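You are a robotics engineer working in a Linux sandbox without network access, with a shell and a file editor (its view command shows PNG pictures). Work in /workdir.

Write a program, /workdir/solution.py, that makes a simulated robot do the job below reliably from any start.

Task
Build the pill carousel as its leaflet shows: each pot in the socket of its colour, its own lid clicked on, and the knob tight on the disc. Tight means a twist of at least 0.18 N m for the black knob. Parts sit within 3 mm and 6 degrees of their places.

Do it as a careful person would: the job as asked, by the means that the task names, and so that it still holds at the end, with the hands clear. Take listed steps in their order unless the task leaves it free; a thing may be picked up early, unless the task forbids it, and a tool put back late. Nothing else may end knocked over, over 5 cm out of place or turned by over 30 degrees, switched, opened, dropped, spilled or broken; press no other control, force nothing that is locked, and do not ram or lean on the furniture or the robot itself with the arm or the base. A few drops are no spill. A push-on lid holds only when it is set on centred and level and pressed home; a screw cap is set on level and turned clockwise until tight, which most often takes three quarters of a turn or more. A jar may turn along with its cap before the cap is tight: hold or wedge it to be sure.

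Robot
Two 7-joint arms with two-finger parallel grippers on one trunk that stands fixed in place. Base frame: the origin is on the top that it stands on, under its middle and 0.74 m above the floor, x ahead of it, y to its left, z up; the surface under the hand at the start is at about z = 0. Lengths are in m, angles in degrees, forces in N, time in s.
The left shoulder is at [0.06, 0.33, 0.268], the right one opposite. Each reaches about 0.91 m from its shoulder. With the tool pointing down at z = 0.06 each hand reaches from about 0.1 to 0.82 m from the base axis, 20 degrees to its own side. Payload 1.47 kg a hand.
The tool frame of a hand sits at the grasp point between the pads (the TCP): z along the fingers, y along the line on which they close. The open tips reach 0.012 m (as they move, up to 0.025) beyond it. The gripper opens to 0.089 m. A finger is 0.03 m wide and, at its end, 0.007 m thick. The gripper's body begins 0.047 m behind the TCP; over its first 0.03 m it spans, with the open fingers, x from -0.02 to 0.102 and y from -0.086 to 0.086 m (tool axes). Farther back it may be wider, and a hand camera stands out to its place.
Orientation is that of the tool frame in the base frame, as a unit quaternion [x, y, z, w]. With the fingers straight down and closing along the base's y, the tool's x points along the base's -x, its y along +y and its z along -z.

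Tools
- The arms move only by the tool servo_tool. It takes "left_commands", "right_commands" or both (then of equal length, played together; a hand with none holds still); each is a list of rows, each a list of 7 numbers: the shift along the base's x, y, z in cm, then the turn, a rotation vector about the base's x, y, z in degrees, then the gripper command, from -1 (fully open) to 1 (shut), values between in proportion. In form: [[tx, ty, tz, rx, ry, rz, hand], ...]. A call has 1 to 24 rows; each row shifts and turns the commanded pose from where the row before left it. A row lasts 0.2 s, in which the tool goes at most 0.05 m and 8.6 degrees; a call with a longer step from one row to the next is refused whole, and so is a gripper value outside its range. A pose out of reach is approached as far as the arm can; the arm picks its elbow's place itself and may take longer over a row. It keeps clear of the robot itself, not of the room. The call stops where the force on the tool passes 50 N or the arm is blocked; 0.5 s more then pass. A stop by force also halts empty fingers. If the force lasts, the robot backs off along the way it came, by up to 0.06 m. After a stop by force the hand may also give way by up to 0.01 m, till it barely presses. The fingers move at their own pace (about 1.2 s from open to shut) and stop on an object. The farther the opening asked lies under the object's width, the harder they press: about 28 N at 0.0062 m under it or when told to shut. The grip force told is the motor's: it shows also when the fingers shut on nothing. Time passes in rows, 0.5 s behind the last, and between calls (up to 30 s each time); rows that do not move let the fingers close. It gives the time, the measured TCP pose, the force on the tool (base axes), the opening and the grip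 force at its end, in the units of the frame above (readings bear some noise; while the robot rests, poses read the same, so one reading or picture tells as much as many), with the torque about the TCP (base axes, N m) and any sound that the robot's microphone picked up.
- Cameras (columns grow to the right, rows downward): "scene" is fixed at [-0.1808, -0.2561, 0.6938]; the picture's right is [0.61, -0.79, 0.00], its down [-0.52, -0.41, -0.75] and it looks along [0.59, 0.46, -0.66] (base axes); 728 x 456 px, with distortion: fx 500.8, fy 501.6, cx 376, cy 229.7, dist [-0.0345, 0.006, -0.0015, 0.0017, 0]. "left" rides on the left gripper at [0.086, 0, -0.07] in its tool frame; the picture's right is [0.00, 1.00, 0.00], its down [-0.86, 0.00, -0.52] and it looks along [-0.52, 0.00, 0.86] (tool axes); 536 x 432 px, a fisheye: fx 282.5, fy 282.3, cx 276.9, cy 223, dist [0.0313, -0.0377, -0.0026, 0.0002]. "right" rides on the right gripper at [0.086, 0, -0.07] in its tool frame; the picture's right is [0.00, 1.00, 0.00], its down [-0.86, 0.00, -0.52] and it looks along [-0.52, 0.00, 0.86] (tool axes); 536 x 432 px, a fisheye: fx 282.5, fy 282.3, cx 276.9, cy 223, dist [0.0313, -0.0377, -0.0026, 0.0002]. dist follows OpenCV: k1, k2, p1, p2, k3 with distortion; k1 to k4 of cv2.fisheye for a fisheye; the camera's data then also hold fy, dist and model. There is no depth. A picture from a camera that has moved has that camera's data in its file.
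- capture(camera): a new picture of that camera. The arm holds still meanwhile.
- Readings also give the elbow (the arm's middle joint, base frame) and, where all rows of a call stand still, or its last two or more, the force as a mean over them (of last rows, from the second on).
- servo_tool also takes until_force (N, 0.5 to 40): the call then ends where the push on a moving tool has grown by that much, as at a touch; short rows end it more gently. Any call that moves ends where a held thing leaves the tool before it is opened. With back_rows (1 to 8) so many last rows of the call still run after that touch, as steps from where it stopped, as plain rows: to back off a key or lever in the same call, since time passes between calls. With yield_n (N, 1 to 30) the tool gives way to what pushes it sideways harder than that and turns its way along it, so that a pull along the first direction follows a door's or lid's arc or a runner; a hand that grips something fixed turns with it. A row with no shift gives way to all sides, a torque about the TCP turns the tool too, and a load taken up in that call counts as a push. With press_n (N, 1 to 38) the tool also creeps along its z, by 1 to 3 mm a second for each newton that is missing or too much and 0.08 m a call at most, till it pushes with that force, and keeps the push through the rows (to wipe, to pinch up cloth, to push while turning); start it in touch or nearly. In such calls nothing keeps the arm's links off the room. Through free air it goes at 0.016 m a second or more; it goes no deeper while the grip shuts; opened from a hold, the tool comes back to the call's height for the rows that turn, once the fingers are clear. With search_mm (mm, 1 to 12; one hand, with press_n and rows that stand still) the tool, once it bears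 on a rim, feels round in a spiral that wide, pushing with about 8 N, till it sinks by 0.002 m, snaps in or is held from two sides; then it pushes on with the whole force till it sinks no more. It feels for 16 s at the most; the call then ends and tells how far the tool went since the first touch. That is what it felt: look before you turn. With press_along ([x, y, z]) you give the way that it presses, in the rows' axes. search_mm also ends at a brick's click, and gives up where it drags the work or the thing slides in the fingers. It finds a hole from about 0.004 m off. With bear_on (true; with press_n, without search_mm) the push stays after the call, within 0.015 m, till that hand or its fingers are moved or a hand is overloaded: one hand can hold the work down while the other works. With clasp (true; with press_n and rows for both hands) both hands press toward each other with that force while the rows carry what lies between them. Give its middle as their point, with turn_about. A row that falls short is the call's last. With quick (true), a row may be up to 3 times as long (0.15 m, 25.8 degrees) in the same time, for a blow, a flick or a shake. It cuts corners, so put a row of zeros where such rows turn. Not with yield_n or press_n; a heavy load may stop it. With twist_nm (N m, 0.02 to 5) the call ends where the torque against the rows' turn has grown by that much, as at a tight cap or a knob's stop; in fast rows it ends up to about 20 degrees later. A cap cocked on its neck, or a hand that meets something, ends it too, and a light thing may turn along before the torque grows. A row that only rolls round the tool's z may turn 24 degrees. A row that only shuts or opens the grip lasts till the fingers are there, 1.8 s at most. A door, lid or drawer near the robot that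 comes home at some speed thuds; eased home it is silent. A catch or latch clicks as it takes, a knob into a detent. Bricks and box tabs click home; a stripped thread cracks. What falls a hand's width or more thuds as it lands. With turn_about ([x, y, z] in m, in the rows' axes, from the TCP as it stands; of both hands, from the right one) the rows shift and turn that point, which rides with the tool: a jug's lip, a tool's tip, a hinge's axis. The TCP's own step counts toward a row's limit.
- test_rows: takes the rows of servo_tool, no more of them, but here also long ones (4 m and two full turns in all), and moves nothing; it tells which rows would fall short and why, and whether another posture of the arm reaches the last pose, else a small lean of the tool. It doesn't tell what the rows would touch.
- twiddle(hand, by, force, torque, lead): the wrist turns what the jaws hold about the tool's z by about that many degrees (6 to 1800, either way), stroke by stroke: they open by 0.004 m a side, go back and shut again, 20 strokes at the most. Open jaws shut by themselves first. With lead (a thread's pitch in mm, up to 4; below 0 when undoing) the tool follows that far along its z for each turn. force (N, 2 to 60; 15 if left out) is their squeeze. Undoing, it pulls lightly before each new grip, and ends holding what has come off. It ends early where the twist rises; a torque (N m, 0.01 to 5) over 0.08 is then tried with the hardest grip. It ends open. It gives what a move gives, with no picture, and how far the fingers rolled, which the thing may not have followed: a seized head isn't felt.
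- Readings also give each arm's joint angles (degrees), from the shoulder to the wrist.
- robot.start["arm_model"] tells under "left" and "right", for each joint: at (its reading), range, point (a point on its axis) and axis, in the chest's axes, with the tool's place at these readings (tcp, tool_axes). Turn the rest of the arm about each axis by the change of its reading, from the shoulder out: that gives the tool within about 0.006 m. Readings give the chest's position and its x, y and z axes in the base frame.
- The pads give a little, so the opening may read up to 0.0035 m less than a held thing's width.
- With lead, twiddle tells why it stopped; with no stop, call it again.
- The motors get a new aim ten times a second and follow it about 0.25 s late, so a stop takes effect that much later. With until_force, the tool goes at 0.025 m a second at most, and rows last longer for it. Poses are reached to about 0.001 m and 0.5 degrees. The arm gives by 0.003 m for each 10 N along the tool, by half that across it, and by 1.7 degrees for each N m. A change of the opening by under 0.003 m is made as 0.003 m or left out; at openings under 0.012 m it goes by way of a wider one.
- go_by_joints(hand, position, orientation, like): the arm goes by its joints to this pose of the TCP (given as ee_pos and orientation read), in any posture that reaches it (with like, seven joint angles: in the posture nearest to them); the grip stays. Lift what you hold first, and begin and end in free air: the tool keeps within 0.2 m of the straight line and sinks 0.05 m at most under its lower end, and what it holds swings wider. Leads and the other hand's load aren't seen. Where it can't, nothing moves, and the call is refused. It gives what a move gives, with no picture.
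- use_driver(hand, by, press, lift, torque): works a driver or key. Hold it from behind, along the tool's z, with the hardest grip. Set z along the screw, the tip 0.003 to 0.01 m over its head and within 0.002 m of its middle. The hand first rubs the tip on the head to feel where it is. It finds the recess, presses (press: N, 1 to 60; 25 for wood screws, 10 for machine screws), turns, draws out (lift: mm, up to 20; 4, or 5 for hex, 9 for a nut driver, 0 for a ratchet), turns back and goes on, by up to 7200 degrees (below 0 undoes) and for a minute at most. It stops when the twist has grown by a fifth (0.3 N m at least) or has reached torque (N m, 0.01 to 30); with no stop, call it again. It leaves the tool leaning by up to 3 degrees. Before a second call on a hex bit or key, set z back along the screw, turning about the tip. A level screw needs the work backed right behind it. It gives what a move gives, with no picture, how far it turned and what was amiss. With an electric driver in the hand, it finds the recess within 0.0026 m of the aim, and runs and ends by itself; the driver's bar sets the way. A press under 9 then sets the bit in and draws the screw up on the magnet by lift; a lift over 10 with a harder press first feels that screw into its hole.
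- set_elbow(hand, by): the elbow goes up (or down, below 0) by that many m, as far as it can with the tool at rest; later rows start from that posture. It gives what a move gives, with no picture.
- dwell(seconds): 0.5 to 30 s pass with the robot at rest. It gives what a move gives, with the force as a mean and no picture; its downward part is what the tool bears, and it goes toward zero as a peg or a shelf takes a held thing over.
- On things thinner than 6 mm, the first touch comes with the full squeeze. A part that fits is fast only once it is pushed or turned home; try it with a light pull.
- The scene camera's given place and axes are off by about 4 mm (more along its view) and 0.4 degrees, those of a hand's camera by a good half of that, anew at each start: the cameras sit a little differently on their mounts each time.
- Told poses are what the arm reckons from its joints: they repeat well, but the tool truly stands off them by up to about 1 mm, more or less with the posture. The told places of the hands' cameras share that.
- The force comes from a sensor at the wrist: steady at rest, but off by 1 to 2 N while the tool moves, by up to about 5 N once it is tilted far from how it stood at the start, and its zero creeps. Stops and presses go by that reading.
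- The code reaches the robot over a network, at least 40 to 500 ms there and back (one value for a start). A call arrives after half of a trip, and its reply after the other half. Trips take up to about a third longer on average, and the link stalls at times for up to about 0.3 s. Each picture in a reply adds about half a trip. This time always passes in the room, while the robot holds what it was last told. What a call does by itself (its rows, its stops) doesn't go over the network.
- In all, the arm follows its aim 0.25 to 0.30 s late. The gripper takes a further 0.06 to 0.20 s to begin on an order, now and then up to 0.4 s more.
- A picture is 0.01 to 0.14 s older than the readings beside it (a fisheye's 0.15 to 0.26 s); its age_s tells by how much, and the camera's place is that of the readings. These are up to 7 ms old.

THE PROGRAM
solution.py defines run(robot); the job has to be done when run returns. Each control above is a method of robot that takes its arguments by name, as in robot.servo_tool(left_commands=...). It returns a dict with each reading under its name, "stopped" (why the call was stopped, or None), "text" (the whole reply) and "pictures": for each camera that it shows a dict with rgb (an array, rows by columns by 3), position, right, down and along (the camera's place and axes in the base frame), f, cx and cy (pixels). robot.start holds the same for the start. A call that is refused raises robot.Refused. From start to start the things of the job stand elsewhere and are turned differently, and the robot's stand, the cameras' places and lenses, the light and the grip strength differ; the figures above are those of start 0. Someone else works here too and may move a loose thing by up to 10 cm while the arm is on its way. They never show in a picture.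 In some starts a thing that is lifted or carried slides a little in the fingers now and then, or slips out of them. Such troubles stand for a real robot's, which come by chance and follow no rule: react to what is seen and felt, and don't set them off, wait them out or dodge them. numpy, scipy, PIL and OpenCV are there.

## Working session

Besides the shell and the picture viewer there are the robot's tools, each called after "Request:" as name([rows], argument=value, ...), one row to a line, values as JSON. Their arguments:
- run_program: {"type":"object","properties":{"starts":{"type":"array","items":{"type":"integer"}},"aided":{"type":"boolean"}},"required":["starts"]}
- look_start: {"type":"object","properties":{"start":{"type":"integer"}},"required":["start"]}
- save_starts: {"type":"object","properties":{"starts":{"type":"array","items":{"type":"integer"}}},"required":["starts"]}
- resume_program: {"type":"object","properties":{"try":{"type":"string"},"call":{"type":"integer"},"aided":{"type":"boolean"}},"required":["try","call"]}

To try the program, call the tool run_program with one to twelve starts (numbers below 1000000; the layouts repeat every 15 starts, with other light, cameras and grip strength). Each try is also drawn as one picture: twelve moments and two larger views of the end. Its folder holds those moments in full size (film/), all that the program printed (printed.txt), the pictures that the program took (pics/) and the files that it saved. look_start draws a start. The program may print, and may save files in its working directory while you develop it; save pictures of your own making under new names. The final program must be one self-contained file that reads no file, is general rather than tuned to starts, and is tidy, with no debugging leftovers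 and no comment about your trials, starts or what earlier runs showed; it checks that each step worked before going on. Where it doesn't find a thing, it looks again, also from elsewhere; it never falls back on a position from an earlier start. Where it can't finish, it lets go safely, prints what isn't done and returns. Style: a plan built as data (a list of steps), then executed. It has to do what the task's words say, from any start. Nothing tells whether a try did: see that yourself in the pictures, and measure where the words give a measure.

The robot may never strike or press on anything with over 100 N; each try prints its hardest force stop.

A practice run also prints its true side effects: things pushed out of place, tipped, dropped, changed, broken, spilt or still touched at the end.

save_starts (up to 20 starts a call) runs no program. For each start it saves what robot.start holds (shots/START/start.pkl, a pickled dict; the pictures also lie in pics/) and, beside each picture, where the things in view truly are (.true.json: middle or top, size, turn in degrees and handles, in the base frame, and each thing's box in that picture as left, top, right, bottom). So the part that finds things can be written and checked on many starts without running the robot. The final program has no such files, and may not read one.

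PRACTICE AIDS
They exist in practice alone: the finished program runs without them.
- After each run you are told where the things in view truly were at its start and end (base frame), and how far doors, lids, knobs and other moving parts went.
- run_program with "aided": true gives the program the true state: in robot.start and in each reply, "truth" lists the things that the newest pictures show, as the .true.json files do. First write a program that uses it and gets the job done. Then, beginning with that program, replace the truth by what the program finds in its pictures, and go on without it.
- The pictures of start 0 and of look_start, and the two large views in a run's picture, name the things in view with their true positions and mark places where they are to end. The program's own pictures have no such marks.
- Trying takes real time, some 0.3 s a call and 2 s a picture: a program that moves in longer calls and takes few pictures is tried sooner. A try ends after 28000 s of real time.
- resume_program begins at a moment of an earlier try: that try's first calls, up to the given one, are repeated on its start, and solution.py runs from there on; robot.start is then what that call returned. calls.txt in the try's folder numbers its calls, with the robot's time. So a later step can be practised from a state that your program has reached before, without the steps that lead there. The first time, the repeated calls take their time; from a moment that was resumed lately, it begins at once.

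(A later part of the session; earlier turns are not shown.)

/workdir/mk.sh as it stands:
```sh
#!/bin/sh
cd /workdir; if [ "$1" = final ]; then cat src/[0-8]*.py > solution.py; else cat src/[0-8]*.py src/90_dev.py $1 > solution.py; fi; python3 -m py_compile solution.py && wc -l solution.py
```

```bash
cd /workdir && sed -n 520,700p src/50_skills.py; cat src/60_plan.py
```

```text
                pot = room.parts.get(("pot", part.colour))
                shift = self.measure(pot, view) if part.kind == "lid" else np.zeros(3)
                if shift is not None and length(shift) < 0.003:
                    return self.hold.pose(room.place(part) + shift, goal[3])
        raise Trouble(f"the place of the {part} could not be measured")

    def clear_base(self):
        """Takes what has fallen on the base off it; pots that hem it in stand aside meanwhile."""
        room, aside = self.room, []
        for part in room.loose():
            while length((part.middle - room.base.foot)[:2]) < PLATE_RADIUS:
                try:
                    self.pick(part, None)
                except NoGrip:
                    pots = [pot for pot in room.fitted if pot.kind == "pot"]
                    if not pots or part.colour not in HUES or len(aside) > 3:
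                        raise
                    aside.append(min(pots, key=lambda pot: length(pot.middle - part.middle)))
                    room.loosen(aside[-1])
                    self.pick(aside[-1], None)
                self.set_down()
        for pot in aside:
            self.seat(pot)

    def seat(self, part):
        """Brings a part from the table to its place and lets go of it there."""
        arm, room = self.left, self.room
        if part.foot is None:
            self.search(part, room.base.foot)
        if part in room.fitted:
            return
        self.clear_base()
        self.bring_in_reach(part)
        seated = room.seated(part)
        ways_in = self.ways_in(Hold.taking(seated, grasp_pose(seated, 0.0, 0.0)))
        self.take(part, arm.to_polar(ways_in[0][1][-1])[3] if ways_in else None)
        depth = ENTRY[part.kind] - REST[part.kind]
        for _ in range(3):
            goal = self.aim(part)
            high = self.lower(goal, depth + 0.003)
            if 0.5 * min(depth, 0.008) < high < depth + 0.003:
                arm.press(8.0, search_mm=3)
                arm.trim()
                arm.feel(arm.pose, np.r_[arm.pose[:2], goal[2] - 0.005, goal[3:]])
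                high = arm.height - goal[2]
            if -0.0045 < high <= 0.5 * min(depth, 0.008) and arm.holds(self.hold.width):
                found = self.hold.at(arm.measured()).foot - room.place(part)
                room.set_base(room.base.moved(np.r_[found, 0.0]))
                room.fit(part)
                return self.release(part.shape.height - part.shape.tip_height + 0.025)
            arm.follow([np.r_[arm.pose[:2], goal[2] + depth + 0.02, goal[3:]]], 0.02)
        raise Trouble(f"the {part} does not go into its place")

    def come_over(self, part, opening, wanted_wrist=None):
        """Brings the empty hand over a fitted part; gives the pose in which to grip it."""
        self.use(self.left)
        arm, swing = self.arm, self.arm.swing_at(part.foot)
        if length(arm.pose[:2] - part.foot[:2]) > 0.012:
            self.look_at_base()
        arm.opening = opening
        poses = [grasp_pose(part, swing + wrist, 0.0) for wrist in WRISTS]
        options = [[backed(pose, part.shape.height + 0.012), pose] for pose in poses]
        pose = self.approach(self.rank(arm, options, opening, part.foot, 0.0, wanted_wrist))
        if pose is None:
            raise Trouble(f"the {part} is out of reach")
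        return pose

    def touch_top(self, part):
        """Sets the fingertips on a fitted part; gives the height at which they meet it."""
        self.tried.clear()
        heading, reach = self.come_over(part, PRESSING_GAP)[3], finger_reach(PRESSING_GAP)
        top = np.r_[part.foot + (part.shape.height + reach) * UP, heading, 0.0]
        self.arm.grip(PRESSING_GAP)
        self.arm.feel(raised(top, 0.008), raised(top, -0.014))
        return self.arm.height - reach

    def fit_lid(self, lid):
        """Sets a lid on its pot and presses it, with the fingertips, till it clicks."""
        arm = self.left
        arm.sounds.clear()
        self.seat(lid)
        if abs(self.touch_top(lid) - LID_TOP) > 0.003:
            self.lift(0.04)
            self.search(lid, lid.foot)
            raise Trouble(f"the {lid} does not sit on its pot")
        for force in (22.0, 30.0, 38.0):
            arm.press(force)
            if arm.heard("snap"):
                break
        self.lift(0.025)
        if not arm.heard("snap") and not self.lifts_pot(lid):
            raise Trouble(f"the {lid} did not click")

    def lifts_pot(self, lid):
        """Raises a lid, sees whether its pot comes along, and sets it back."""
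        pose = self.come_over(lid, lid.shape.grip_width + 0.012)
        if not self.grasp(lid, pose):
            return False
        self.room.remove(lid)
        self.lift(0.032)
        shift = self.measure(self.room.parts["pot", lid.colour], self.arm.look())
        if self.lower(pose, 0.02) > 0.004:
            self.arm.press(8.0, search_mm=3)
        self.room.fit(lid)
        self.release(0.035)
        return shift is None or length(shift) > 0.003

    def screw_on(self, knob):
        """Starts the knob's thread under a light push, runs it down and twists it tight."""
        arm, width = self.left, knob.shape.grip_width
        pose = raised(self.come_over(knob, width + 0.014, 135.0), 0.002)
        swing = arm.swing_at(pose)
        if not self.grasp(knob, pose):
            self.search(knob, knob.foot)
            raise Trouble("the knob is not on the stud")
        self.hold = None
        arm.press(5.0, [np.r_[pose[:3], swing - abs(pose[3] - swing), 0.0]], twist_nm=TIGHT)
        arm.grip(width + 0.012)
        arm.trim()
        arm.follow([np.r_[pose[:2], arm.height, swing + 60.0, 0.0]])
        for _ in range(4):
            reply = arm.call("twiddle", hand=arm.name, by=1080, force=25, torque=TIGHT,
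                             lead=THREAD_PITCH_MM)
            arm.trim()
            if reply["stopped"]:
                break
        twist = arm.twist(width, TIGHT)
        self.lift(0.03)
        foot = self.touch_top(knob) - knob.shape.height
        self.lift(0.04)
        if foot > KNOB_HOME + 0.0025 or twist < TIGHT:
            raise Trouble(f"the knob stands {1000 * (foot - KNOB_HOME):.0f} mm over the disc "
                          f"and took a twist of {twist:.2f} N m")

    def inspect(self, kind):
        """Looks whether the fitted parts of a kind sit in their places; finds those that do not."""
        room = self.room
        views = self.look_round(room.base.foot)
        if not self.measure_base(views):
            self.look_at_base()
            raise Trouble("the base is not where it was")
        for part in [part for part in room.fitted if part.kind == kind]:
            change, share = fit(views, lambda c: [part.moved(c)], [0.002] * 3 + [0.04, 0.04, 0.0],
                                [other for other in room.things() if other is not part], (4, 3, 2))
            if share < 0.6 or not room.in_place(part.moved(change)):
                self.search(part, part.foot)
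                if part not in room.fitted:
                    raise Trouble(f"the {part} is not in its place")


# ---------------------------------------------------------------- the plan

MOST_FAILURES = 8


@dataclass
class Step:
    """A piece of the job.  Steps of one stage may be taken in any order."""
    stage: int
    words: str
    skill: object
    arguments: tuple = ()
    done: bool = False
    failures: int = 0

    @property
    def part(self):
        return next((thing for thing in self.arguments if isinstance(thing, Part)), None)


def make_plan(builder):
    parts = builder.room.parts
    pots, lids = ([parts[kind, colour] for colour in COLOURS] for kind in ("pot", "lid"))
    disc, knob = parts["disc", "grey"], parts["knob", "black"]
    return [
        Step(0, "find the base and the parts", builder.survey),
        *[Step(1, f"put the {pot} in its socket", builder.seat, (pot,)) for pot in pots],
        Step(2, "see that the pots are in place", builder.inspect, ("pot",)),
        *[Step(3, f"click the {lid} on", builder.fit_lid, (lid,)) for lid in lids],
        Step(4, "see that the lids are in place", builder.inspect, ("lid",)),
        Step(5, "turn the base as it stood", builder.turn_base_back),
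        Step(6, "put the disc on the post", builder.seat, (disc,)),
        Step(7, "see that the disc is in place", builder.inspect, ("disc",)),
        Step(8, "set the knob on the stud", builder.seat, (knob,)),
        Step(9, "screw the knob tight", builder.screw_on, (knob,)),
    ]


def urgency(builder, step):
    """Orders steps: by stage, then those first whose place and part are in easy reach."""
    given_up = step.failures >= MOST_FAILURES
    if step.part is None or step.part.foot is None or builder.room.base is None:
        return step.stage, given_up, step.failures // 2, True, 0.0
    reach = builder.left.radius_at
    return (step.stage, given_up, step.failures // 2, reach(builder.room.place(step.part)) < NEAR,
            -step.failures - min(reach(step.part.foot), NEAR + 0.05))


def attempt(words, skill, *arguments):
    """Uses a skill; tells whether it went well, and prints why not."""
    try:
        skill(*arguments)
    except Exception as trouble:  # whatever the cause, the hand has to be brought to safety
        print(f"Could not {words}: {trouble}")
        return False
    return True


def execute(builder, plan):
    """Works through the plan till all is done or a step has failed too often."""
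    while not all(step.done for step in plan):
        step = min((step for step in plan if not step.done), key=lambda s: urgency(builder, s))
        if step.failures >= MOST_FAILURES:
            return
        step.done = attempt(step.words, step.skill, *step.arguments)
        if step.done:
            builder.tried.clear()
        else:
            step.failures += 1
            if not any(attempt("recover", builder.recover) for _ in range(4)):
                return
        for other in plan:
            other.done &= other.part is None or other.part in builder.room.fitted


def run(robot):
    builder = Builder(robot)
    plan = make_plan(builder)
    execute(builder, plan)
    attempt("let go", builder.let_go)
    attempt("draw the hand back", builder.park)
    undone = [step.words for step in plan if not step.done]
    print("Not done: " + "; ".join(undone) if undone else "The carousel is built.")
```

```bash
cd /workdir && cat src/30_room.py src/40_arm.py
```

```text
# ---------------------------------------------------------------- the work space

class Room:
    """What stands where, and how a hand gets about among it."""

    def __init__(self):
        self.parts = {(kind, colour): Part(kind, colour) for kind, colour in KIT}
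        self.fitted = []
        self.base = None
        self.first_views = []
        self.table = None  # outline of the ground on which the parts were first found
        self.free = np.any([length(ground_grid(CELL)[..., None, :2] - shoulder) < 0.1
                            for shoulder in SHOULDERS.values()], axis=0)  # of other things
        self.leeway = np.ones(self.free.shape)  # each cell's distance from other things

    def loose(self):
        return [part for part in self.parts.values()
                if part.foot is not None and part not in self.fitted]

    def things(self):
        frame = [self.base.plate, self.base.post, *self.base.rings()] if self.base else []
        return frame + self.fitted + self.loose()

    def place(self, part, base=None):
        """Where a part's foot belongs."""
        base = base or self.base
        middle = base.socket(part.colour) if part.colour in HUES else base.foot
        return np.r_[middle[:2], REST[part.kind]]

    def seated(self, part):
        return replace(part, foot=self.place(part), lean=np.zeros(3))

    def in_place(self, part):
        return length(part.foot - self.place(part)) < 0.003 and part.tilt < 6.0

    def fit(self, part):
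        if part.kind == "closed pot":
            part.kind = "pot"
            self.fitted.append(self.parts["lid", part.colour])
        self.fitted.append(part)
        self.set_base(self.base)

    def remove(self, part):
        part.foot = None
        self.fitted = [other for other in self.fitted if other is not part]

    def loosen(self, pot):
        """Counts a fitted pot as loose again, in one piece with its lid if it has that on."""
        lid = self.parts["lid", pot.colour]
        self.fitted.remove(pot)
        if lid in self.fitted:
            self.remove(lid)
            pot.kind = "closed pot"

    def set_base(self, base):
        self.base = Base(base.foot * [1, 1, 0], base.turn)
        for part in self.fitted:
            part.foot, part.lean = self.place(part), np.zeros(3)

    def identify(self, views):
        """Looks for the base and the upright parts in these views; tells whether all are there."""
        base = find_base(views)
        if base is None:
            return False
        self.set_base(base)
        self.first_views = views
        for part in self.parts.values():
            part.foot, part.lean = None, np.zeros(3)
            for seen, worth in sightings(views, [replace(part, foot=np.zeros(3))]):
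                if worth > 0.2 and self.distances(seen.middle[None] - UP)[0] > 0.008:
                    part.foot = seen.foot
                    break
        ground = np.vstack([thing.points()[:, :2] for thing in self.things()])
        self.table = cv2.convexHull(ground.astype(np.float32))
        return len(self.loose()) == len(self.parts)

    def traces(self, part, view):
        """The likeliest places at which a view shows something of a missing part."""
        postures = [replace(part, foot=z * UP, lean=np.zeros(3)) for z in (0.0, LID_TOP)]
        postures += [part.posed(part.shape.radius * UP, np.r_[np.pi / 2 * compass(angle), 0.0])
                     for angle in (0.0, 60.0, 120.0)]
        others = self.loose() + self.fitted if part.colour not in HUES else []
        return [seen.middle for seen, _ in sightings([view], postures, self.things(), 0.3)
                if self.distances(seen.middle[None] * [1, 1, 0])[1] > -0.008
                and all(length(seen.middle - other.middle) > 0.02 for other in others)][:2]

    def examine(self, part, views, near):
        """How a part lies close to a place, and what share of its outline shows."""
        known = self.things()
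        guesses = [rim_posture(views, part, near) if part.kind == "disc"
                   else rough_posture(views, part, near, known), part.posed(near, np.zeros(3))]
        if length((near - self.place(part))[:2]) < 0.05:
            guesses.append(self.seated(part))
        return max((exact_posture(views, guess, known) for guess in guesses),
                   key=lambda pair: pair[1])

    def foreign(self, seen):
        """Whether what looks like a part lies among other things and was there from the first."""
        spots = [(view, view.project(seen.middle[None])) for view in self.first_views]
        return self.distances(seen.middle[None])[1] < -0.008 and all(
            sample(view.tint(seen.colour), spot) > 0.1 for view, spot in spots
            if sample(view.clear, spot))

    def chart(self, views, heights=TALLEST):
        """Adds to the map of the other things.  Unseen space counts as taken where it stands
        on the table or closely overhangs what does."""
        for view in views:
            self.free = self.free | seen_through(view, self.things(), heights)
        standing = np.logical_and.accumulate(~self.free, axis=2)
        bulky = ndimage.binary_opening(standing, np.ones((5, 5, 1)))
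        full = ~self.free & (standing | ndimage.binary_dilation(bulky, np.ones((9, 9, 1))))
        full = np.pad(full, ((0, 0), (0, 0), (0, 12)))
        self.leeway = CELL * np.where(full, 0.5 - ndimage.distance_transform_edt(full),
                                      ndimage.distance_transform_edt(~full) - 0.5)

    def posts(self, beside=None):
        """The known things, but for those at one spot, as upright posts: x, y, radius, top."""
        posts = [*FIXTURES]
        for part in self.things():
            outline, middle = part.points(), part.middle[:2]
            radius, top = length(outline[:, :2] - middle).max(), outline[:, 2].max()
            if beside is not None and length(middle - beside[:2]) < 0.008:
                continue
            if part.kind == "post":
                posts += [(*middle, radius, LID_TOP), (*middle, 0.006, STUD_TOP)]
            else:
                posts += [(*middle, radius, top + HUB_HEIGHT * (part.kind == "disc"))]
        return np.array(posts, np.float32)

    def distances(self, points, beside=None):
        """How far points are from the known things, and from whatever else may stand there."""
        x, y, z = np.moveaxis(points, -1, 0).astype(np.float32)
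        known = np.full(x.shape, 0.1, np.float32)
        for post_x, post_y, radius, top in self.posts(beside):
            low = z < top + 0.04
            wide = np.hypot(x[low] - post_x, y[low] - post_y) - radius
            known[low] = np.minimum(known[low], np.maximum(wide, z[low] - top))
        cells = np.array([y - CORNER[1], x - CORNER[0], z]) / CELL
        return known, ndimage.map_coordinates(self.leeway, cells, order=1, mode="nearest")

    def gaps(self, poses, opening, hold=None, beside=None):
        """The same two distances for a hand and its load, at each of these poses."""
        return [gap.min(-1) for gap in self.distances(hand_points(poses, opening, hold), beside)]

    def relief(self, margin, leeway):
        """A function that gives the height of the ground under points, with things widened."""
        fine = CELL / 3
        levels = ((self.leeway < leeway) * np.arange(self.leeway.shape[2])).max(2) * CELL
        heights = np.kron(levels, np.ones((3, 3)))[1:, 1:].astype(np.float32)
        for x, y, radius, top in sorted(self.posts().tolist(), key=lambda post: post[3]):
            post = cv2.circle(np.zeros_like(heights), (([x, y] - CORNER) / fine).round().astype(int),
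                              round((radius + margin) / fine), top, -1)
            heights = np.maximum(heights, post)
        return lambda points: sample(heights, (points[..., :2] - CORNER) / fine, cv2.INTER_NEAREST)

    def route(self, arm, goal, hold=None):
        """A clear way round the shoulder to a pose: short, and with a load also low and, where
        that costs little, not over other things."""
        start, end = arm.to_polar(arm.pose), arm.to_polar(goal)
        shares = np.linspace(0.0, 1.0, 25)
        busy = min(max(abs(end - start)[[0, 3, 4]]) / 30.0, 1.0)
        bow = np.minimum(np.minimum(shares, 1.0 - shares) * 4.0, 1.0)
        ways = []
        for bulge, timing in itertools.product((0.0, 0.04, -0.04, 0.09, -0.09, 0.15, -0.15),
                                               ((0.0, 1.0), (0.2, 0.8), (0.1, 0.5), (0.5, 0.9))):
            way = start + shares[:, None] * (end - start)
            way[:, 3:] = start[3:] + (end - start)[3:] * np.interp(shares, timing, [0, 1])[:, None]
            excess = 1.0 - EASY_LEAN / np.maximum(outward_lean(*way[:, 3:].T), EASY_LEAN)
            way[:, 4] *= 1.0 - excess * bow * busy
            least = NEAR + 0.03 + 0.27 * np.sin(np.radians(outward_lean(*way[:, 3:].T)))
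            radius = np.clip(way[:, 1] + bulge, least, FAR)
            way[:, 1] += (radius - way[:, 1]) * bow * busy
            ways.append([arm.polar(*mark) for mark in way])
        ways = np.array(ways)

        opening = max(arm.read("gripper_width"), arm.opening)
        known, other = (gap.min() for gap in self.gaps(ways[0, ::24], opening, hold))
        ground = self.relief(np.clip(known - 0.004, -0.005, 0.012), min(other - 0.008, 0.016))
        points = hand_points(ways, opening, hold)
        heights = ground(points)
        robot = heights > 0.3
        blocked = (robot & (points[..., 2] < heights)).any(-1)
        need = ways[..., 2] + (heights * ~robot + 0.011 - points[..., 2]).max(-1)
        need[:, ::24] = np.maximum(need[:, ::24], ways[:, ::24, 2])
        strides = length(np.diff(ways * [1, 1, 0, 0.002, 0.002], axis=1))
        along = np.cumsum(np.insert(strides, 0, 0.0, axis=1), axis=1)
        fall = np.maximum(abs(along[:, None] - along[..., None]) - 0.025, 0.0)
        floor = min(start[2], end[2]) if hold else ways[..., 2]
        ways[..., 2] = np.maximum((need[:, None] - fall).max(-1), floor)
        ways[..., 2] = np.minimum(ways[..., 2], max(start[2], end[2], 0.33))

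        ways = np.insert(ways, [0, 25], [arm.pose, goal], axis=1)
        change = np.diff(ways, axis=1)
        rows = np.maximum(length(change[..., :3]) / 0.04, length(change[..., 3:]) / 8.0)
        risk = np.ones(ways.shape[:2])
        if hold:
            among_pots = length(ways[..., :2] - self.base.foot[:2]) < SOCKET_CIRCLE - 0.008
            risk += 15.0 * ways[..., 2] + 5.0 * (ground(ways) > 0.0) + 10.0 * among_pots
        way = ways[((rows * risk[:, 1:]).sum(1) + 100.0 * (blocked | (need > 0.335)).sum(1)).argmin()]
        # Pauses, so that the corners above the two ends are not cut.
        first = [way[1]] * 2 if way[1, 2] > start[2] + 0.004 else []
        last = [way[-2]] * 2 if way[-2, 2] > end[2] + 0.004 else []
        return [*first, *way[2:-2], *last, goal]

    def base_room(self, middle):
        """How much room the base would have round it, standing there."""
        rim = Part("plate", "white", middle).points()
        return min([self.distances(rim)[1].min() + 0.008] + [
            length(part.middle[:2] - middle[:2]) - part.shape.radius - PLATE_RADIUS
            for part in self.loose()])

    def free_spots(self, part, near, arm):
        """Places on the table, in easy reach of the left hand, to set a part down."""
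        spots = ground_grid(0.02).reshape(-1, 3)
        reach = length(spots[:, :2] - SHOULDERS["left"])
        spots = spots[(reach > NEAR + 0.04) & (reach < 0.55) & (length(spots) > 0.17)
                      & (length(spots[:, :2] - arm.shoulder) < FAR - 0.04)]
        spots = spots[[cv2.pointPolygonTest(self.table, spot[:2].tolist(), True) > 0.02
                       for spot in spots]]
        known, other = self.distances(spots)
        room = np.minimum(known, other) - part.shape.radius
        worth = (np.minimum(room, 0.05) + 0.1 * np.minimum(other, 0.2) + 0.2 * np.minimum(reach, 0.32)
                 - 0.04 * length(spots[:, :2] - near[:2]))
        return [spots[i] for i in np.argsort(-worth)[:12:3] if room[i] > 0.008]

# ---------------------------------------------------------------- moving an arm

def grip_command(opening):
    return float(np.clip(1.0 - 2.0 * opening / OPEN, -1.0, 1.0))


class Arm:
    """One arm: keeps the pose it was last told, moves it, and notes what it hears."""

    def __init__(self, robot, name, readings):
        self.robot, self.name, self.readings = robot, name, readings
        self.shoulder, self.side = SHOULDERS[name], np.sign(SHOULDERS[name][1])
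        self.opening = OPEN
        self.sounds = []
        self.mount = np.zeros(6)  # correction of its camera's told place
        self.aim = self.measured()

    def read(self, what):
        return self.readings[f"{self.name}_{what}"]

    def measured(self):
        return np.array(self.read("ee_pos")), Rotation.from_quat(self.read("orientation"))

    @property
    def height(self):
        return self.read("ee_pos")[2]

    @property
    def gripping(self):
        return self.read("finger_force") > 8.0

    @property
    def pose(self):
        """The told pose, with the heading counted as the wrist is wound."""
        place, turn = self.aim
        x_axis, y_axis, z_axis = turn.as_matrix().T
        wrist = self.read("joint angles")[6] * self.side
        wound = bearing(place[:2] - self.shoulder) + wrist
        heading = wound + wrap(bearing(y_axis) + 90.0 - wound)
        return np.r_[place, heading, np.degrees(np.arctan2(x_axis[2], -z_axis[2]))]

    def polar(self, swing, radius, z, wrist, pitch=0.0):
        return np.r_[self.shoulder + radius * compass(swing), z, swing + wrist, pitch]

    def to_polar(self, pose):
        swing = self.swing_at(pose)
        return np.array([swing, self.radius_at(pose), pose[2], pose[3] - swing, pose[4]])

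    def swing_at(self, place):
        return bearing(place[:2] - self.shoulder)

    def radius_at(self, place):
        return float(length(place[:2] - self.shoulder))

    def rows(self, poses):
        (place, turn), grip, rows = self.aim, grip_command(self.opening), []
        for pose in poses:
            after = attitude(pose)
            rows.append([*((pose[:3] - place) * 100.0).tolist(),
                         *(after * turn.inv()).as_rotvec(degrees=True).tolist(), grip])
            place, turn = pose[:3], after
        return rows

    def paced(self, path, step, turn=7.8):
        """Poses along a path from the present pose, one for each row."""
        path = np.vstack([self.pose, *path])
        change = np.diff(path, axis=0)
        cost = np.maximum(length(change[:, :3]) / step, length(change[:, 3:]) / turn)
        cost = np.r_[0.0, np.cumsum(np.where(cost < 1e-9, 1.5, cost))]  # a repeat is a pause
        marks = np.linspace(0.0, cost[-1], int(np.ceil(cost[-1])) + 1)[1:]
        if cost[-1] > 0.5:
            marks = np.r_[marks[:-1], cost[-1] - 0.25 * marks[0], cost[-1]]
        return np.column_stack([np.interp(marks, cost, column) for column in path.T])

    def reaches(self, path):
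        poses = self.paced(path, 0.02, 10.0)
        if len(poses) > 24:
            keep = np.linspace(0, len(poses) - 6, 20).round().astype(int)[1:]
            poses = np.vstack([poses[keep], poses[-5:]])
        try:
            reply = self.robot.test_rows(**{f"{self.name}_commands": self.rows(poses)})
        except self.robot.Refused:
            return False
        return "fall short" not in reply["text"]

    def call(self, tool, **arguments):
        reply = getattr(self.robot, tool)(**arguments)
        self.readings.update(reply)
        self.sounds += [line for line in reply["text"].splitlines() if line.startswith("heard")]
        return reply

    def heard(self, sound):
        return any(sound in line for line in self.sounds)

    def servo(self, poses, **options):
        """Runs through poses; tells whether the call ended early in a way that is no trouble."""
        for first in range(0, len(poses), 24):
            batch, empty = poses[first:first + 24], not self.gripping
            reply = self.call("servo_tool", **{f"{self.name}_commands": self.rows(batch)},
                              **options)
            self.aim = batch[-1][:3].copy(), attitude(batch[-1])
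            why = "out of reach" if "out of reach" in reply["text"] else reply["stopped"]
            if why:
                if "asked" in why or "search_mm" in options or (empty and "left the tool" in why):
                    return True
                self.trim()
                raise Trouble(why)
        return False

    def follow(self, path, step=0.04):
        """Moves through free air and comes to rest at the path's end."""
        goal = path[-1]
        for _ in range(3):
            self.servo([*self.paced(path, step), goal])
            place, turn = self.measured()
            if (length(place - goal[:3]) < 0.0025
                    and (turn * attitude(goal).inv()).magnitude() < np.radians(1.2)):
                return
            self.aim, path, step = (place, turn), [goal], 0.01
            if length(self.read("contact_force")) > 10.0:
                break
        raise Trouble(f"the {self.name} arm did not arrive")

    def feel(self, start, goal, force=4.0, step=0.003):
        """Goes along a line that begins close by and stops at a touch; tells if there was one."""
        self.trim()
        touched = self.servo(self.paced([start, goal], step), until_force=force)
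        if touched:
            way = unit(goal[:3] - start[:3])
            self.aim = start[:3] + way * ((self.measured()[0] - start[:3]) @ way), self.aim[1]
        return touched

    def look(self):
        picture = self.call("capture", camera=self.name)["pictures"][self.name]
        return View(picture, self.mount, self.measured(), self.read("gripper_width"))

    def trim(self):
        """Counts further moves from where the tool is, so that its lag is made up."""
        self.aim = self.measured()

    def press(self, force, path=None, rows=3, **options):
        """Pushes down with a force, standing still or along a path."""
        poses = [self.pose] * rows if path is None else self.paced(path, 0.005)
        stopped = self.servo(poses, press_n=force, **options)
        give = 0.0003 * max(self.read("contact_force")[2], 0.0)
        self.aim[0][2] = self.height - give
        return stopped

    def grip(self, opening):
        self.opening = opening
        row = [0.0] * 6 + [grip_command(opening)]
        if self.call("servo_tool", **{f"{self.name}_commands": [row]})["stopped"]:
            self.trim()

    def holds(self, width):
        return self.gripping and abs(self.read("gripper_width") - width) < 0.004

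    def shut_on(self, width):
        """Shuts the fingers; tells whether they meet a thing that wide."""
        self.grip(width - 0.008)
        return self.holds(width)

    def twist(self, width, torque):
        """Grips a thing, winds it clockwise up to a torque and lets go; gives the torque felt."""
        slack, felt = self.read("ft_torque")[2], 0.0
        for _ in range(40 * self.shut_on(width)):
            self.servo([self.pose - [0.0, 0.0, 0.0, 0.3, 0.0]])
            felt = self.read("ft_torque")[2] - slack
            if felt >= torque:
                break
        self.grip(width + 0.012)
        self.trim()
        return felt

    def unwind(self, pose):
        """Goes by its joints to a pose, into the posture that has the elbow on top."""
        swing, _, _, wrist, _ = (self.to_polar(pose) * self.side).tolist()
        with contextlib.suppress(self.robot.Refused):
            self.call("go_by_joints", hand=self.name, position=pose[:3].tolist(),
                      orientation=attitude(pose).as_quat().tolist(),
                      like=[-0.6 * swing, -12.0, -0.4 * swing, 135.0, 0.0, 57.0, wrist])
        self.trim()
```

```bash
cd /workdir && cat src/90_dev.py dev/x4.py dev/gr.sh dev/ev.sh dev/lg.sh; ls runs | tail -30; nproc
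```

```text
# ================================================================ development hooks
import pickle as _pk, time as _tm, traceback as _tb
_LOG = open("log.txt", "w")
np.set_printoptions(precision=4, suppress=True, linewidth=200)
_D = {"depth": 0, "calls": 0, "t": 0.0}
def _say(*a): print("%6.1f #%d" % (_D["t"], _D["calls"]), " " * _D["depth"], *a, file=_LOG, flush=True)
def _short(x):
    if isinstance(x, Part): return f"{x}@{None if x.foot is None else x.foot.round(4)}"
    if isinstance(x, np.ndarray): return str(x.round(4)) if x.size < 12 else "arr"
    if isinstance(x, (float, np.floating)): return "%.4f" % x
    if isinstance(x, (bool, np.bool_, int, str, type(None))): return str(x)
    if isinstance(x, Arm): return x.name
    return type(x).__name__
def _wrap(cls, name, after=None, pre=True):
    f = getattr(cls, name)
    def g(self, *a, **k):
        args = ",".join(_short(x) for x in a)
        if pre: _say(">", name, args)
        _D["depth"] += 1
        try: r = f(self, *a, **k)
        except Exception as e:
            _D["depth"] -= 1; _say("!", name, repr(e)[:200]); raise
        _D["depth"] -= 1
        if r is not None or after or not pre: _say("<", name, "" if pre else args, "=", _short(r), after(self, r, *a) if after else "")
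        return r
    setattr(cls, name, g)
for _n in "survey gauge search pick grasp set_down move_base aim lower recover look_at_base park seat fit_lid screw_on inspect lifts_pot let_go".split():
    _wrap(Builder, _n)
def _true(p):
    return _T.get({"pot": f"{p.colour} pill pot", "lid": f"{p.colour} pot lid", "disc": "grey locking disc"}.get(p.kind))
_wrap(Builder, "measure", None, False)
_wrap(Builder, "touch_top", None, False)
_wrap(Arm, "twist", None, False)
_wrap(Builder, "study", lambda s, r, p, *a: (f"middle {p.middle} tilt {p.tilt:.0f} az {bearing(p.axes[:, 2]):.0f}" if r else "") + f" TRUE {_true(p)}", False)
_wrap(Builder, "measure_base", lambda s, r, *a: f"{s.room.base.foot[:2]} {s.room.base.turn:.2f}", False)
_wrap(Builder, "measure_hold", lambda s, r, *a: f"{s.hold.part.kind} {s.hold.foot * 1e3} pitch {s.hold.pitch:.1f}", False)
_wrap(Builder, "approach", lambda s, r, ranked: "" if r is None else "%s %s J%s" % ([(i, round(float(c), 1)) for i, (c, p) in enumerate(ranked) if (p[-1] == r).all()][:1], s.arm.to_polar(r).round(3), np.round(s.arm.read("joint angles")).astype(int)), False)
def attempt(words, skill, *a):
    try: skill(*a)
    except Exception as e:
        print(f"#{_D['calls']} Could not {words}: {str(e)[:70]}")
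        _D["fails"] = _D.get("fails", 0) + ("left the tool" not in str(e))
        if _D["fails"] > _FAULT["fails"]: raise SystemExit("too many failures")
        if not isinstance(e, Trouble): _say(_tb.format_exc()); raise SystemExit(_tb.format_exc()[-500:])
        return False
    return True
_like = likelihood
def likelihood(v, p, k):
    r = _like(v, p, k); _say("  likely %.2f tilt %.0f" % (r, p.tilt)); return r
_FAULT = {"p": 0.0, "left": 99, "calls": 1500, "late": 0.3, "fails": 7}
_RNG = np.random.default_rng()
import json as _js
_look = Arm.look
def _look2(s):
    v = _look(s)
    with open("views.jsonl", "a") as f: print(_js.dumps(dict(call=_D["calls"], pos=s.read("ee_pos"), quat=s.read("orientation"), w=s.read("gripper_width"), force=s.read("finger_force"), mount=s.mount.tolist(), truth=_T)), file=f)
    return v
Arm.look = _look2
_fit = fit
def fit(*a, **k):
    r = _fit(*a, **k); _say("  fit", (r[0] * 1e3).round(2), "%.2f" % r[1]); return r
_T = {}
class _Spy:
    def __init__(s, r): s.r = r; s.start = r.start; s.Refused = r.Refused
    def __getattr__(s, name):
        def f(**k):
            _D["calls"] += 1
            if _D["calls"] > _FAULT["calls"]: raise SystemExit("call limit")
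            rows = k.get("left_commands", [])
            try:
                if name == "servo_tool" and len(k) == 1 and len(rows) > 5 and _D.get("force", 0) > 8 and _D["w"] > 0.02 and length(np.sum(rows, 0)[:2]) > 8 and _FAULT["left"] > 0 and _RNG.random() < _FAULT["p"]:
                    _FAULT["left"] -= 1
                    n = int(_RNG.uniform(_FAULT["late"], 1.0) * (len(rows) - 3))
                    s.r.servo_tool(left_commands=rows[:n] + [r[:6] + [r[6] - 0.5] for r in rows[n:n + 3]])
                    st = s.r.servo_tool(left_commands=[[0] * 6 + [rows[0][6]]]); _D["calls"] += 1
                    st["stopped"] = "FAKE the held thing left the tool"
                else: st = getattr(s.r, name)(**k)
                _D["force"], _D["w"] = st.get("left_finger_force", _D.get("force", 0)), st.get("left_gripper_width", _D.get("w", 0))
            except s.Refused as e: _say("  .", name, "REFUSED", e); raise
            _D["t"] = st.get("t", _D["t"])
            h = k.get("hand") or ("right" if "right_commands" in k else "left")
            ex = [l[:230] for l in st["text"].split("\n") if not l.startswith(("left_", "right_", "chest", "t:", "left joints", "right joints", "truth"))]
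            if name == "capture":
                ch = []
                for t in st.get("truth") or []:
                    now = (t["centre"], t.get("tilt"), t["yaw"] if "base" in t["name"] else "")
                    if _T.setdefault(t["name"], now) != now: ch.append(f"{t['name']} {now[0]} {now[1]} {now[2]}")
                    _T[t["name"]] = now
                _say("  . capture", "TRUTH " + "; ".join(ch) if ch else "")
            elif name == "test_rows":
                if "fall short" in st["text"]: _say("  . test", " | ".join(ex)[:300])
            else: _say("  .", name[:5], len(k.get(h + "_commands", [])), {a: b for a, b in k.items() if "commands" not in a} or "", st[h + "_ee_pos"], "F", st[h + "_contact_force"], "Tz", st[h + "_ft_torque"][2], "w", st[h + "_gripper_width"], st[h + "_finger_force"], "ez", st[h + "_elbow"][2], " | ".join(ex))
            return st
        return f
_run = run
def run(robot):
    t0 = _tm.time()
    try: _run(_Spy(robot))
    except SystemExit as e: print(e)
    except Exception: _say(_tb.format_exc()); print(_tb.format_exc()[-600:])
    print("sim %.0f s, real %.0f s, cpu %.0f, calls %d" % (_D["t"], _tm.time() - t0, _tm.process_time(), _D["calls"]))
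def _drop(b, part):
    b.take(part, None); room = b.room; rng = _RNG
    far = {"pot": 0.05, "lid": 0.045, "disc": 0.11, "knob": 0.085}[part.kind]
    spot = room.base.foot + np.r_[rng.uniform(0.028, far) * compass(b.arm.swing_at(room.base.foot) + rng.uniform(-130, 130)), 0.088]
    for _ in range(5):
        if b.travel(b.hold.pose(spot, b.arm.swing_at(spot) + rng.choice([-1, 1]) * rng.uniform(80, 130)) + [0, 0, 0, 0, rng.uniform(-5, 5)]): break
    b.arm.grip(0.06)
def _run(robot):
    b = Builder(robot); plan = make_plan(b)
    for stage, n in ((1, 2), (3, 4), (6, 2), (8, 2)):
        steps = [s for s in plan if s.stage == stage]; step = steps[_RNG.integers(len(steps))]
        execute(b, [s for s in plan if s.stage <= stage and s is not step])
        for i in range(n):
            if step.part in b.room.fitted: b.room.fitted.remove(step.part)
            _D["fails"] = 0; first = _D["calls"]
            attempt("drop", _drop, b, step.part); attempt("recover", b.recover)
            trial = Step(0, "seat", b.seat, (step.part,)); execute(b, [trial]); print("#%d-%d" % (first, _D["calls"]), step.part, trial.done, end="; ")
            if not trial.done: return
    execute(b, plan); b.park(); print([s.words for s in plan if not s.done])
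_FAULT.update(fails=5, calls=2200)
#!/bin/bash
# gr.sh run from to: grasps, set-downs and studies in brief
awk -v a=${2:-0} -v b=${3:-9999} '{n=substr($2,2)+0} n>=a&&n<=b' /workdir/runs/$1/log.txt | python3 -c "
import sys,re
o=[]
for l in sys.stdin:
    n=l.split()[1] if len(l.split())>1 else ''; N=lambda s:[float(x) for x in re.findall(r'-?\d+\.?\d*',s)]
    if '> grasp' in l: p=N(l.split('],[')[-1]); o.append('%s G z%.0f h%.0f p%.0f'%(n,p[2]*1e3,p[3],p[4]))
    elif '< grasp' in l: o[-1]+=(' ok ' if 'True' in l else ' NO ')+w
    elif '> lower' in l: p=N(l.split('lower')[1]); o.append('L p%.0f'%p[4])
    elif '< lower' in l: o[-1]+=' %.1f'%(N(l)[-1]*1e3)
    elif '< study' in l: o.append('S '+(re.search(r'tilt \d+ az -?\d+',l)[0].replace('tilt ','t').replace('az ','a') if 'True' in l else 'none')+' '+re.sub(r'0\.|[^0-9,-]','',l.split('TRUE')[1]).strip(','))
    elif '< measure ' in l and 'None' in l.split('=')[-1]: o.append('unseen')
    elif re.search(r'#\d+  ! ',l): o.append(n+' !'+l.split('Trouble')[-1][2:50].strip())
    if '> grasp' in l: w=''
    if '. servo' in l and o and o[-1][-1:].isdigit() and ' G ' in o[-1] and 'ok' not in o[-1] and 'NO' not in o[-1]:
        if 'asked' in l: w+='touch@%.0f'%(N(l.split('}')[1])[2]*1e3)
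        elif 'servo 1 ' in l and not w: w='w%.0f'%(N(l.split(' w ')[1])[0]*1e3)
print('|'.join(o))"
#!/bin/bash
# ev.sh run [from to]: slips, studies and failures in brief
awk -v a=${2:-0} -v b=${3:-9999} '{n=substr($2,2)+0} n>=a&&n<=b' /workdir/runs/$1/log.txt | grep -E "< study|< grasp = False|#[0-9]+  ! |< measure .*None|> set_down" | sed -E "s/^ *[0-9.]+ //; s/ +/ /g; s/@None,\[[^]]*\]//; s/, ''\)/)/; s/, /,/g; s/Trouble\(.(stopped in row [0-9]+ .left hand.: )?//; s/the held thing left the tool.*/SLIP/; s/,View//; s/< //; s/> set_down /SD/; s/ middle//" | cut -c1-130 | paste -sd'|' | fold -w 4000
#!/bin/bash
# lg.sh run from to
awk -v a=$2 -v b=$3 '{n=substr($2,2)+0} n>=a&&n<=b' /workdir/runs/$1/log.txt | grep -vE "^ *[0-9.]+ #[0-9]+ +(! (aim|pick|approach)|> (lower|grasp|aim))" | sed -E "s/; the commanded pose.*//; s/the force on the tool changed by as much as was asked/TOUCH/; s/\(left hand\)//; s/ +/ /g; s/'until_force'/uf/; s/, /,/g; s/,View//; s/head pan,tilt: \[[^]]*\]( \|)?//; s/left hand out of reach,approached as far as the arm can/SHORT/; s/ list =//" | cut -c1-${4:-190}
015_start7
016_start0
016_start2
016_start4
016_start7
017_start12
017_start2
017_start3
017_start5
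017_start6
018_start12
019_start12
020_start16
020_start17
020_start23
020_start24
020_start25
020_start26
020_start28
020_start29
021_start25
022_start31
022_start33
022_start38
022_start43
023_start43
024_start31
024_start33
024_start38
024_start43
2
```

```bash
cd /workdir && ./mk.sh && cd dev && time python3 mock.py 3 0.03 0.9 | tail -5
```

```text
2022 solution.py
             ~~~~~~~~~~~~~~~~~~~~~~~~~~~~~~~~~~~~~~~~~~~~~~~~~~~~~~^~~~~~~~~~~~~~~~~~~~~~~~~~~~~~~
ValueError: operands could not be broadcast together with shapes (481,) (3364,) 

sim 82 s, real 9 s, cpu 10, calls 81
[('red pot', array([0.122, 0.079, 0.048])), ('orange pot', array([ 0.109,  0.286, -0.012])), ('yellow pot', array([ 0.148,  0.199, -0.012])), ('green pot', array([ 0.238,  0.335, -0.012])), ('teal pot', array([-0.112,  0.181, -0.012])), ('blue pot', array([-0.013,  0.162, -0.012])), ('purple pot', array([-0.21 ,  0.049, -0.012])), ('red lid', array([-0.325, -0.137, -0.04 ])), ('orange lid', array([-0.011, -0.257, -0.04 ])), ('yellow lid', array([-0.063, -0.178, -0.04 ])), ('green lid', array([ 0.075, -0.192, -0.04 ])), ('teal lid', array([-0.026, -0.201, -0.04 ])), ('blue lid', array([-0.237, -0.006, -0.04 ])), ('purple lid', array([-0.249, -0.223, -0.04 ])), ('grey disc', array([-0.113,  0.385, -0.052])), ('black knob', array([-0.357,  0.474, -0.077]))]
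real	0m9.740s
user	0m9.631s
sys	0m0.404s
```

```bash
cd /workdir/dev && cat mock.py; python3 mock.py 3 0.03 0.9 | tail -15 | cut -c1-250; ls; 
```

```text
"""Kinematic stand-in for the robot, to shake out errors in the logic."""
import sys,os,importlib.util,numpy as np,cv2
sys.path.insert(0,'/workdir/dev'); from lay import truth
os.makedirs('/tmp/mock%s'%sys.argv[1],exist_ok=True); os.chdir('/tmp/mock%s'%sys.argv[1])
spec=importlib.util.spec_from_file_location('sol','/workdir/solution.py'); S=importlib.util.module_from_spec(spec); sys.modules['sol']=S; spec.loader.exec_module(S)
from sol import *
R0=np.array([[0,1,0],[-0.8563,0,-0.5165],[-0.5165,0,0.8563]]).T
px=np.dstack(np.meshgrid(np.arange(536),np.arange(432))); fl=(px-[276.9,223])/282.5; an=length(fl)[...,None]; RAY=np.dstack([unit(fl)*np.sin(an),np.cos(an)])
rng=np.random.default_rng(int(sys.argv[1]))
class Mock:
    class Refused(Exception): pass
    def __init__(s,L,pslip,psnap):
        T=truth(L); s.pslip,s.psnap=pslip,psnap; s.t=0.0
        s.base=Base(np.r_[T['carousel base']['centre'][:2],0],T['carousel base']['yaw']+90); s.parts=[]
        for k,c in KIT:
            n={'pot':f'{c} pill pot','lid':f'{c} pot lid','disc':'grey locking disc'}.get(k)
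            s.parts.append(Part(k,c,np.r_[T[n]['centre'][:2] if n in T else ([0.05,0.66] if k=='knob' else [0.25,-0.14]),0.0]))
        s.tool={'left':(np.array([.1858,.71,.289]),Rotation.from_quat([0,1,0,0])),'right':(np.array([.387,.061,.289]),Rotation.from_quat([0,1,0,0]))}
        s.w={'left':.0888,'right':.0888}; s.held={'left':None,'right':None}; s.tz=0; s.clicked=[]; s.start=s.reply()
    def place(s,p): return np.r_[(s.base.socket(p.colour) if p.colour in HUES else s.base.foot)[:2],REST[p.kind]]
    def reply(s,stopped=None,text=''):
        s.t+=1; d=dict(t=s.t,stopped=stopped,text=text+'\n'+(stopped or ''))
        for h,(p,r) in s.tool.items():
            wr=wrap(bearing(r.as_matrix()[:,1])+90-bearing(p[:2]-SHOULDERS[h]))*(1 if h=='left' else -1)
            d.update({h+'_ee_pos':p.round(4).tolist(),h+'_orientation':r.as_quat().tolist(),h+'_contact_force':[0,0,0],h+'_ft_torque':[0,0,s.tz],h+'_gripper_width':round(s.w[h],4),h+'_finger_force':25.0*bool(s.held[h]),h+'_joint angles':[0]*6+[wr],h+'_elbow':[0,0,.5]})
        return d
    def test_rows(s,**k): return s.reply()
    def settle(s,p,wild=False):
        if wild: p.lean=lean_to(unit(rng.normal(size=3)+[0,0,.3])) if p.kind!='disc' else np.zeros(3)
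        if length((p.foot-s.place(p))[:2])<0.004 and p.tilt<8: p.foot,p.lean=s.place(p),np.zeros(3); return
        m=p.middle; a=p.axes[:,2]
        while length((m-s.base.foot)[:2])<0.112+p.shape.radius or any(o is not p and length((o.middle-m)[:2])<o.shape.radius+p.shape.radius+0.008 for o in s.parts): m=m+rng.normal(size=3)*0.01
        a=UP if p.tilt<45 else -UP if p.tilt>120 else unit(a*[1,1,0])
        q=p.posed(np.r_[m[:2],p.shape.height/2 if a[2] else p.shape.radius],lean_to(a)); p.foot,p.lean=q.foot,q.lean
    def servo_tool(s,until_force=None,press_n=None,**k):
        h='left' if 'left_commands' in k else 'right'; rows=np.array(k[h+'_commands']); text=''
        assert len(rows)<=24 and length(rows[:,:3]).max()<=5 and length(rows[:,3:6]).max()<=8.6,rows
        for row in rows:
            want=(1-row[6])/2*0.0888; H=s.held[h]
            if H and want>s.w[h]:
                s.held[h]=None; s.tz=0
                if H.part.kind!='post' and not (H.part.kind=='knob' and abs(H.part.foot[2]-KNOB_HOME)<0.001): s.settle(H.part)
            if not s.held[h]:
                p,r=s.tool[h]; before=s.w[h]; s.w[h]=want
                for q in s.parts[::-1]+[s.base.post]:
                    m=r.inv().apply(q.middle-p); a=r.inv().apply(q.axes[:,2]); a=unit(a*([0,1,0] if abs(a[1])>.7 else [1,0,1])); H=Hold(q,m*[1,0,1]-a*q.shape.height/2,a)
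                    if want<H.width<before and abs(m[0])<.025 and abs(m[1])<.012 and -0.01<m[2]<.038: s.held[h]=H; s.w[h]=H.width; break
            for _ in range(6):
                p,r=s.tool[h]; d=Rotation.from_rotvec(row[3:6]/6,degrees=True); s.tool[h]=(p+row[:3]/600,d*r); H=s.held[h]
                if H and H.part.kind=='post':
                    on=[q for q in s.parts if length(q.foot-s.place(q))<0.003]; s.base=s.base.moved(np.r_[row[:2]/600,0,np.radians(row[5]/6)])
                    for q in on: q.foot=s.place(q)
                elif H:
                    q=H.at(s.tool[h]); H.part.foot,H.part.lean=q.foot,q.lean
                    if H.part in s.clicked: s.parts[s.parts.index(H.part)-7].foot=q.foot-[0,0,0.0283]
                    if q.kind=='knob' and abs(q.foot[2]-KNOB_HOME)<0.001: s.tz-=row[5]/20
                    floor=REST[q.kind] if length((q.foot-s.place(q))[:2])<(0.004 if q.kind=='knob' else 0.002) else ENTRY[q.kind] if length((q.foot-s.place(q))[:2])<0.02 else 0
                    if until_force and row[2]<0 and q.points()[:,2].min()<floor: return s.reply('as much as was asked')
                elif until_force and s.w[h]<0.02 and any(length((q.middle-p)[:2])<.01 and q.points()[:,2].max()>p[2]-.0255 for q in s.parts): return s.reply('as much as was asked')
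            if H and H.part.kind!='post' and length(row[:2])>1 and rng.random()<s.pslip:
                s.held[h]=None; s.w[h]=want; s.settle(H.part,True); print('   mock: slip',H.part,H.part.middle.round(3),round(H.part.tilt)); return s.reply('the held thing left the tool')
        if press_n and press_n>20:
            lid=min(s.parts[7:14],key=lambda q:length(q.middle-s.tool[h][0]))
            if lid not in s.clicked: s.clicked.append(lid); text='heard: snap'*(rng.random()<s.psnap)
        return s.reply(text=text)
    def twiddle(s,**k):
        p,r=s.tool['left']; s.tool['left']=(p+(KNOB_HOME-s.parts[-1].foot[2])*UP,r); s.parts[-1].foot[2]=KNOB_HOME; return s.reply('twist rose')
    def capture(s,camera):
        p,r=s.tool[camera]; A=r.as_matrix()@R0; c=p+r.apply([.086,0,-.07]); D=RAY@A.T; im=np.full((432,536,3),140.,np.float32); Z=np.ones((432,536))
        for q in [s.base.plate,s.base.post,*s.base.rings(),*s.parts]:
            sel=D@unit(q.middle-c)>np.cos(min(1.5,1.3*np.hypot(q.shape.radius,q.shape.height/2)/length(q.middle-c)))
            if not sel.any(): continue
            e=0.0017 if q.kind=='knob' else 0.0007; q.shape.__dict__['radius']-=e; t=q.meets(c,c+D[sel]*1.5); q.shape.__dict__['radius']+=e
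            loc=(c+D[sel]*1.5*t[:,None]-q.foot)@q.axes; rr=length(loc[:,:2]); hit=t<Z[sel]
            col=cv2.cvtColor(np.float32([[[HUES[q.colour],.75,170]]]),cv2.COLOR_HSV2RGB)[0,0] if q.colour in HUES else np.full(3,{'white':210.,'grey':80.,'black':35.}[q.colour])
            col=np.tile(col,(len(t),1))
            if q.kind=='ring': col[rr<.0185]=200
            if q.kind in('pot','lid','knob'): m=q.mouth.shape.outline[0]; col[(rr<m[0])&(abs(loc[:,2]-m[1])<1e-4)]*=.45
            im[sel]=np.where(hit[:,None],col,im[sel]); Z[sel]=np.minimum(Z[sel],t)
        im=np.clip(cv2.GaussianBlur(im,(0,0),.6)+rng.normal(size=im.shape)*1.5,0,255).astype(np.uint8)
        d=s.reply(); d['pictures']={camera:dict(rgb=im,position=c,right=A[:,0],down=A[:,1],along=A[:,2],f=282.5,fy=282.5,cx=276.9,cy=223,dist=[0,0,0,0])}; return d
M=Mock(int(sys.argv[1]),float(sys.argv[2]),float(sys.argv[3])); S.run(M)
print([ (str(p),(p.foot-M.place(p)).round(3)) for p in M.parts if length(p.foot-M.place(p))>0.001])
   mock: slip red pot [0.6   0.266 0.018] 90
#51 Could not put the red pot in its socket: the held thing left the tool
#81 Could not put the red pot in its socket: operands could not be broadcast together with shapes (481,) (3364,) 
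e "/workdir/solution.py", line 1532, in set_down
    for spot in self.room.free_spots(part, arm.pose, arm):
                ~~~~~~~~~~~~~~~~~~~~^^^^^^^^^^^^^^^^^^^^^
  File "/workdir/solution.py", line 982, in free_spots
    worth = (np.minimum(room, 0.05) + 0.1 * np.minimum(other, 0.2) + 0.2 * np.minimum(reach, 0.32)
             ~~~~~~~~~~~~~~~~~~~~~~~~~~~~~~~~~~~~~~~~~~~~~~~~~~~~~~^~~~~~~~~~~~~~~~~~~~~~~~~~~~~~~
ValueError: operands could not be broadcast together with shapes (481,) (3364,) 

sim 82 s, real 10 s, cpu 10, calls 81
[('red pot', array([0.122, 0.079, 0.048])), ('orange pot', array([ 0.109,  0.286, -0.012])), ('yellow pot', array([ 0.148,  0.199, -0.012])), ('green pot', array([ 0.238,  0.335, -0.012])), ('teal pot', array([-0.112,  0.181, -0.012])), ('blue pot', 
a_tmp.py
cases.py
e1.py
ed.py
ev.sh
gr.sh
lay.py
lg.sh
lib.py
mkresume.py
mock.py
mont.py
nasty.pkl
nasty.py
pk2png.py
reg.py
t1.py
t10.py
t11.py
t12.py
t13.py
t14.py
t15.py
t2.py
t3.py
t4.py
t5.py
t6.py
t7.py
t8.py
t9.py
tight.py
vlib.py
x1.py
x2.py
x3.py
x4.py
x_fault.py
x_reset.py
x_stereo.py
xlib.py
```

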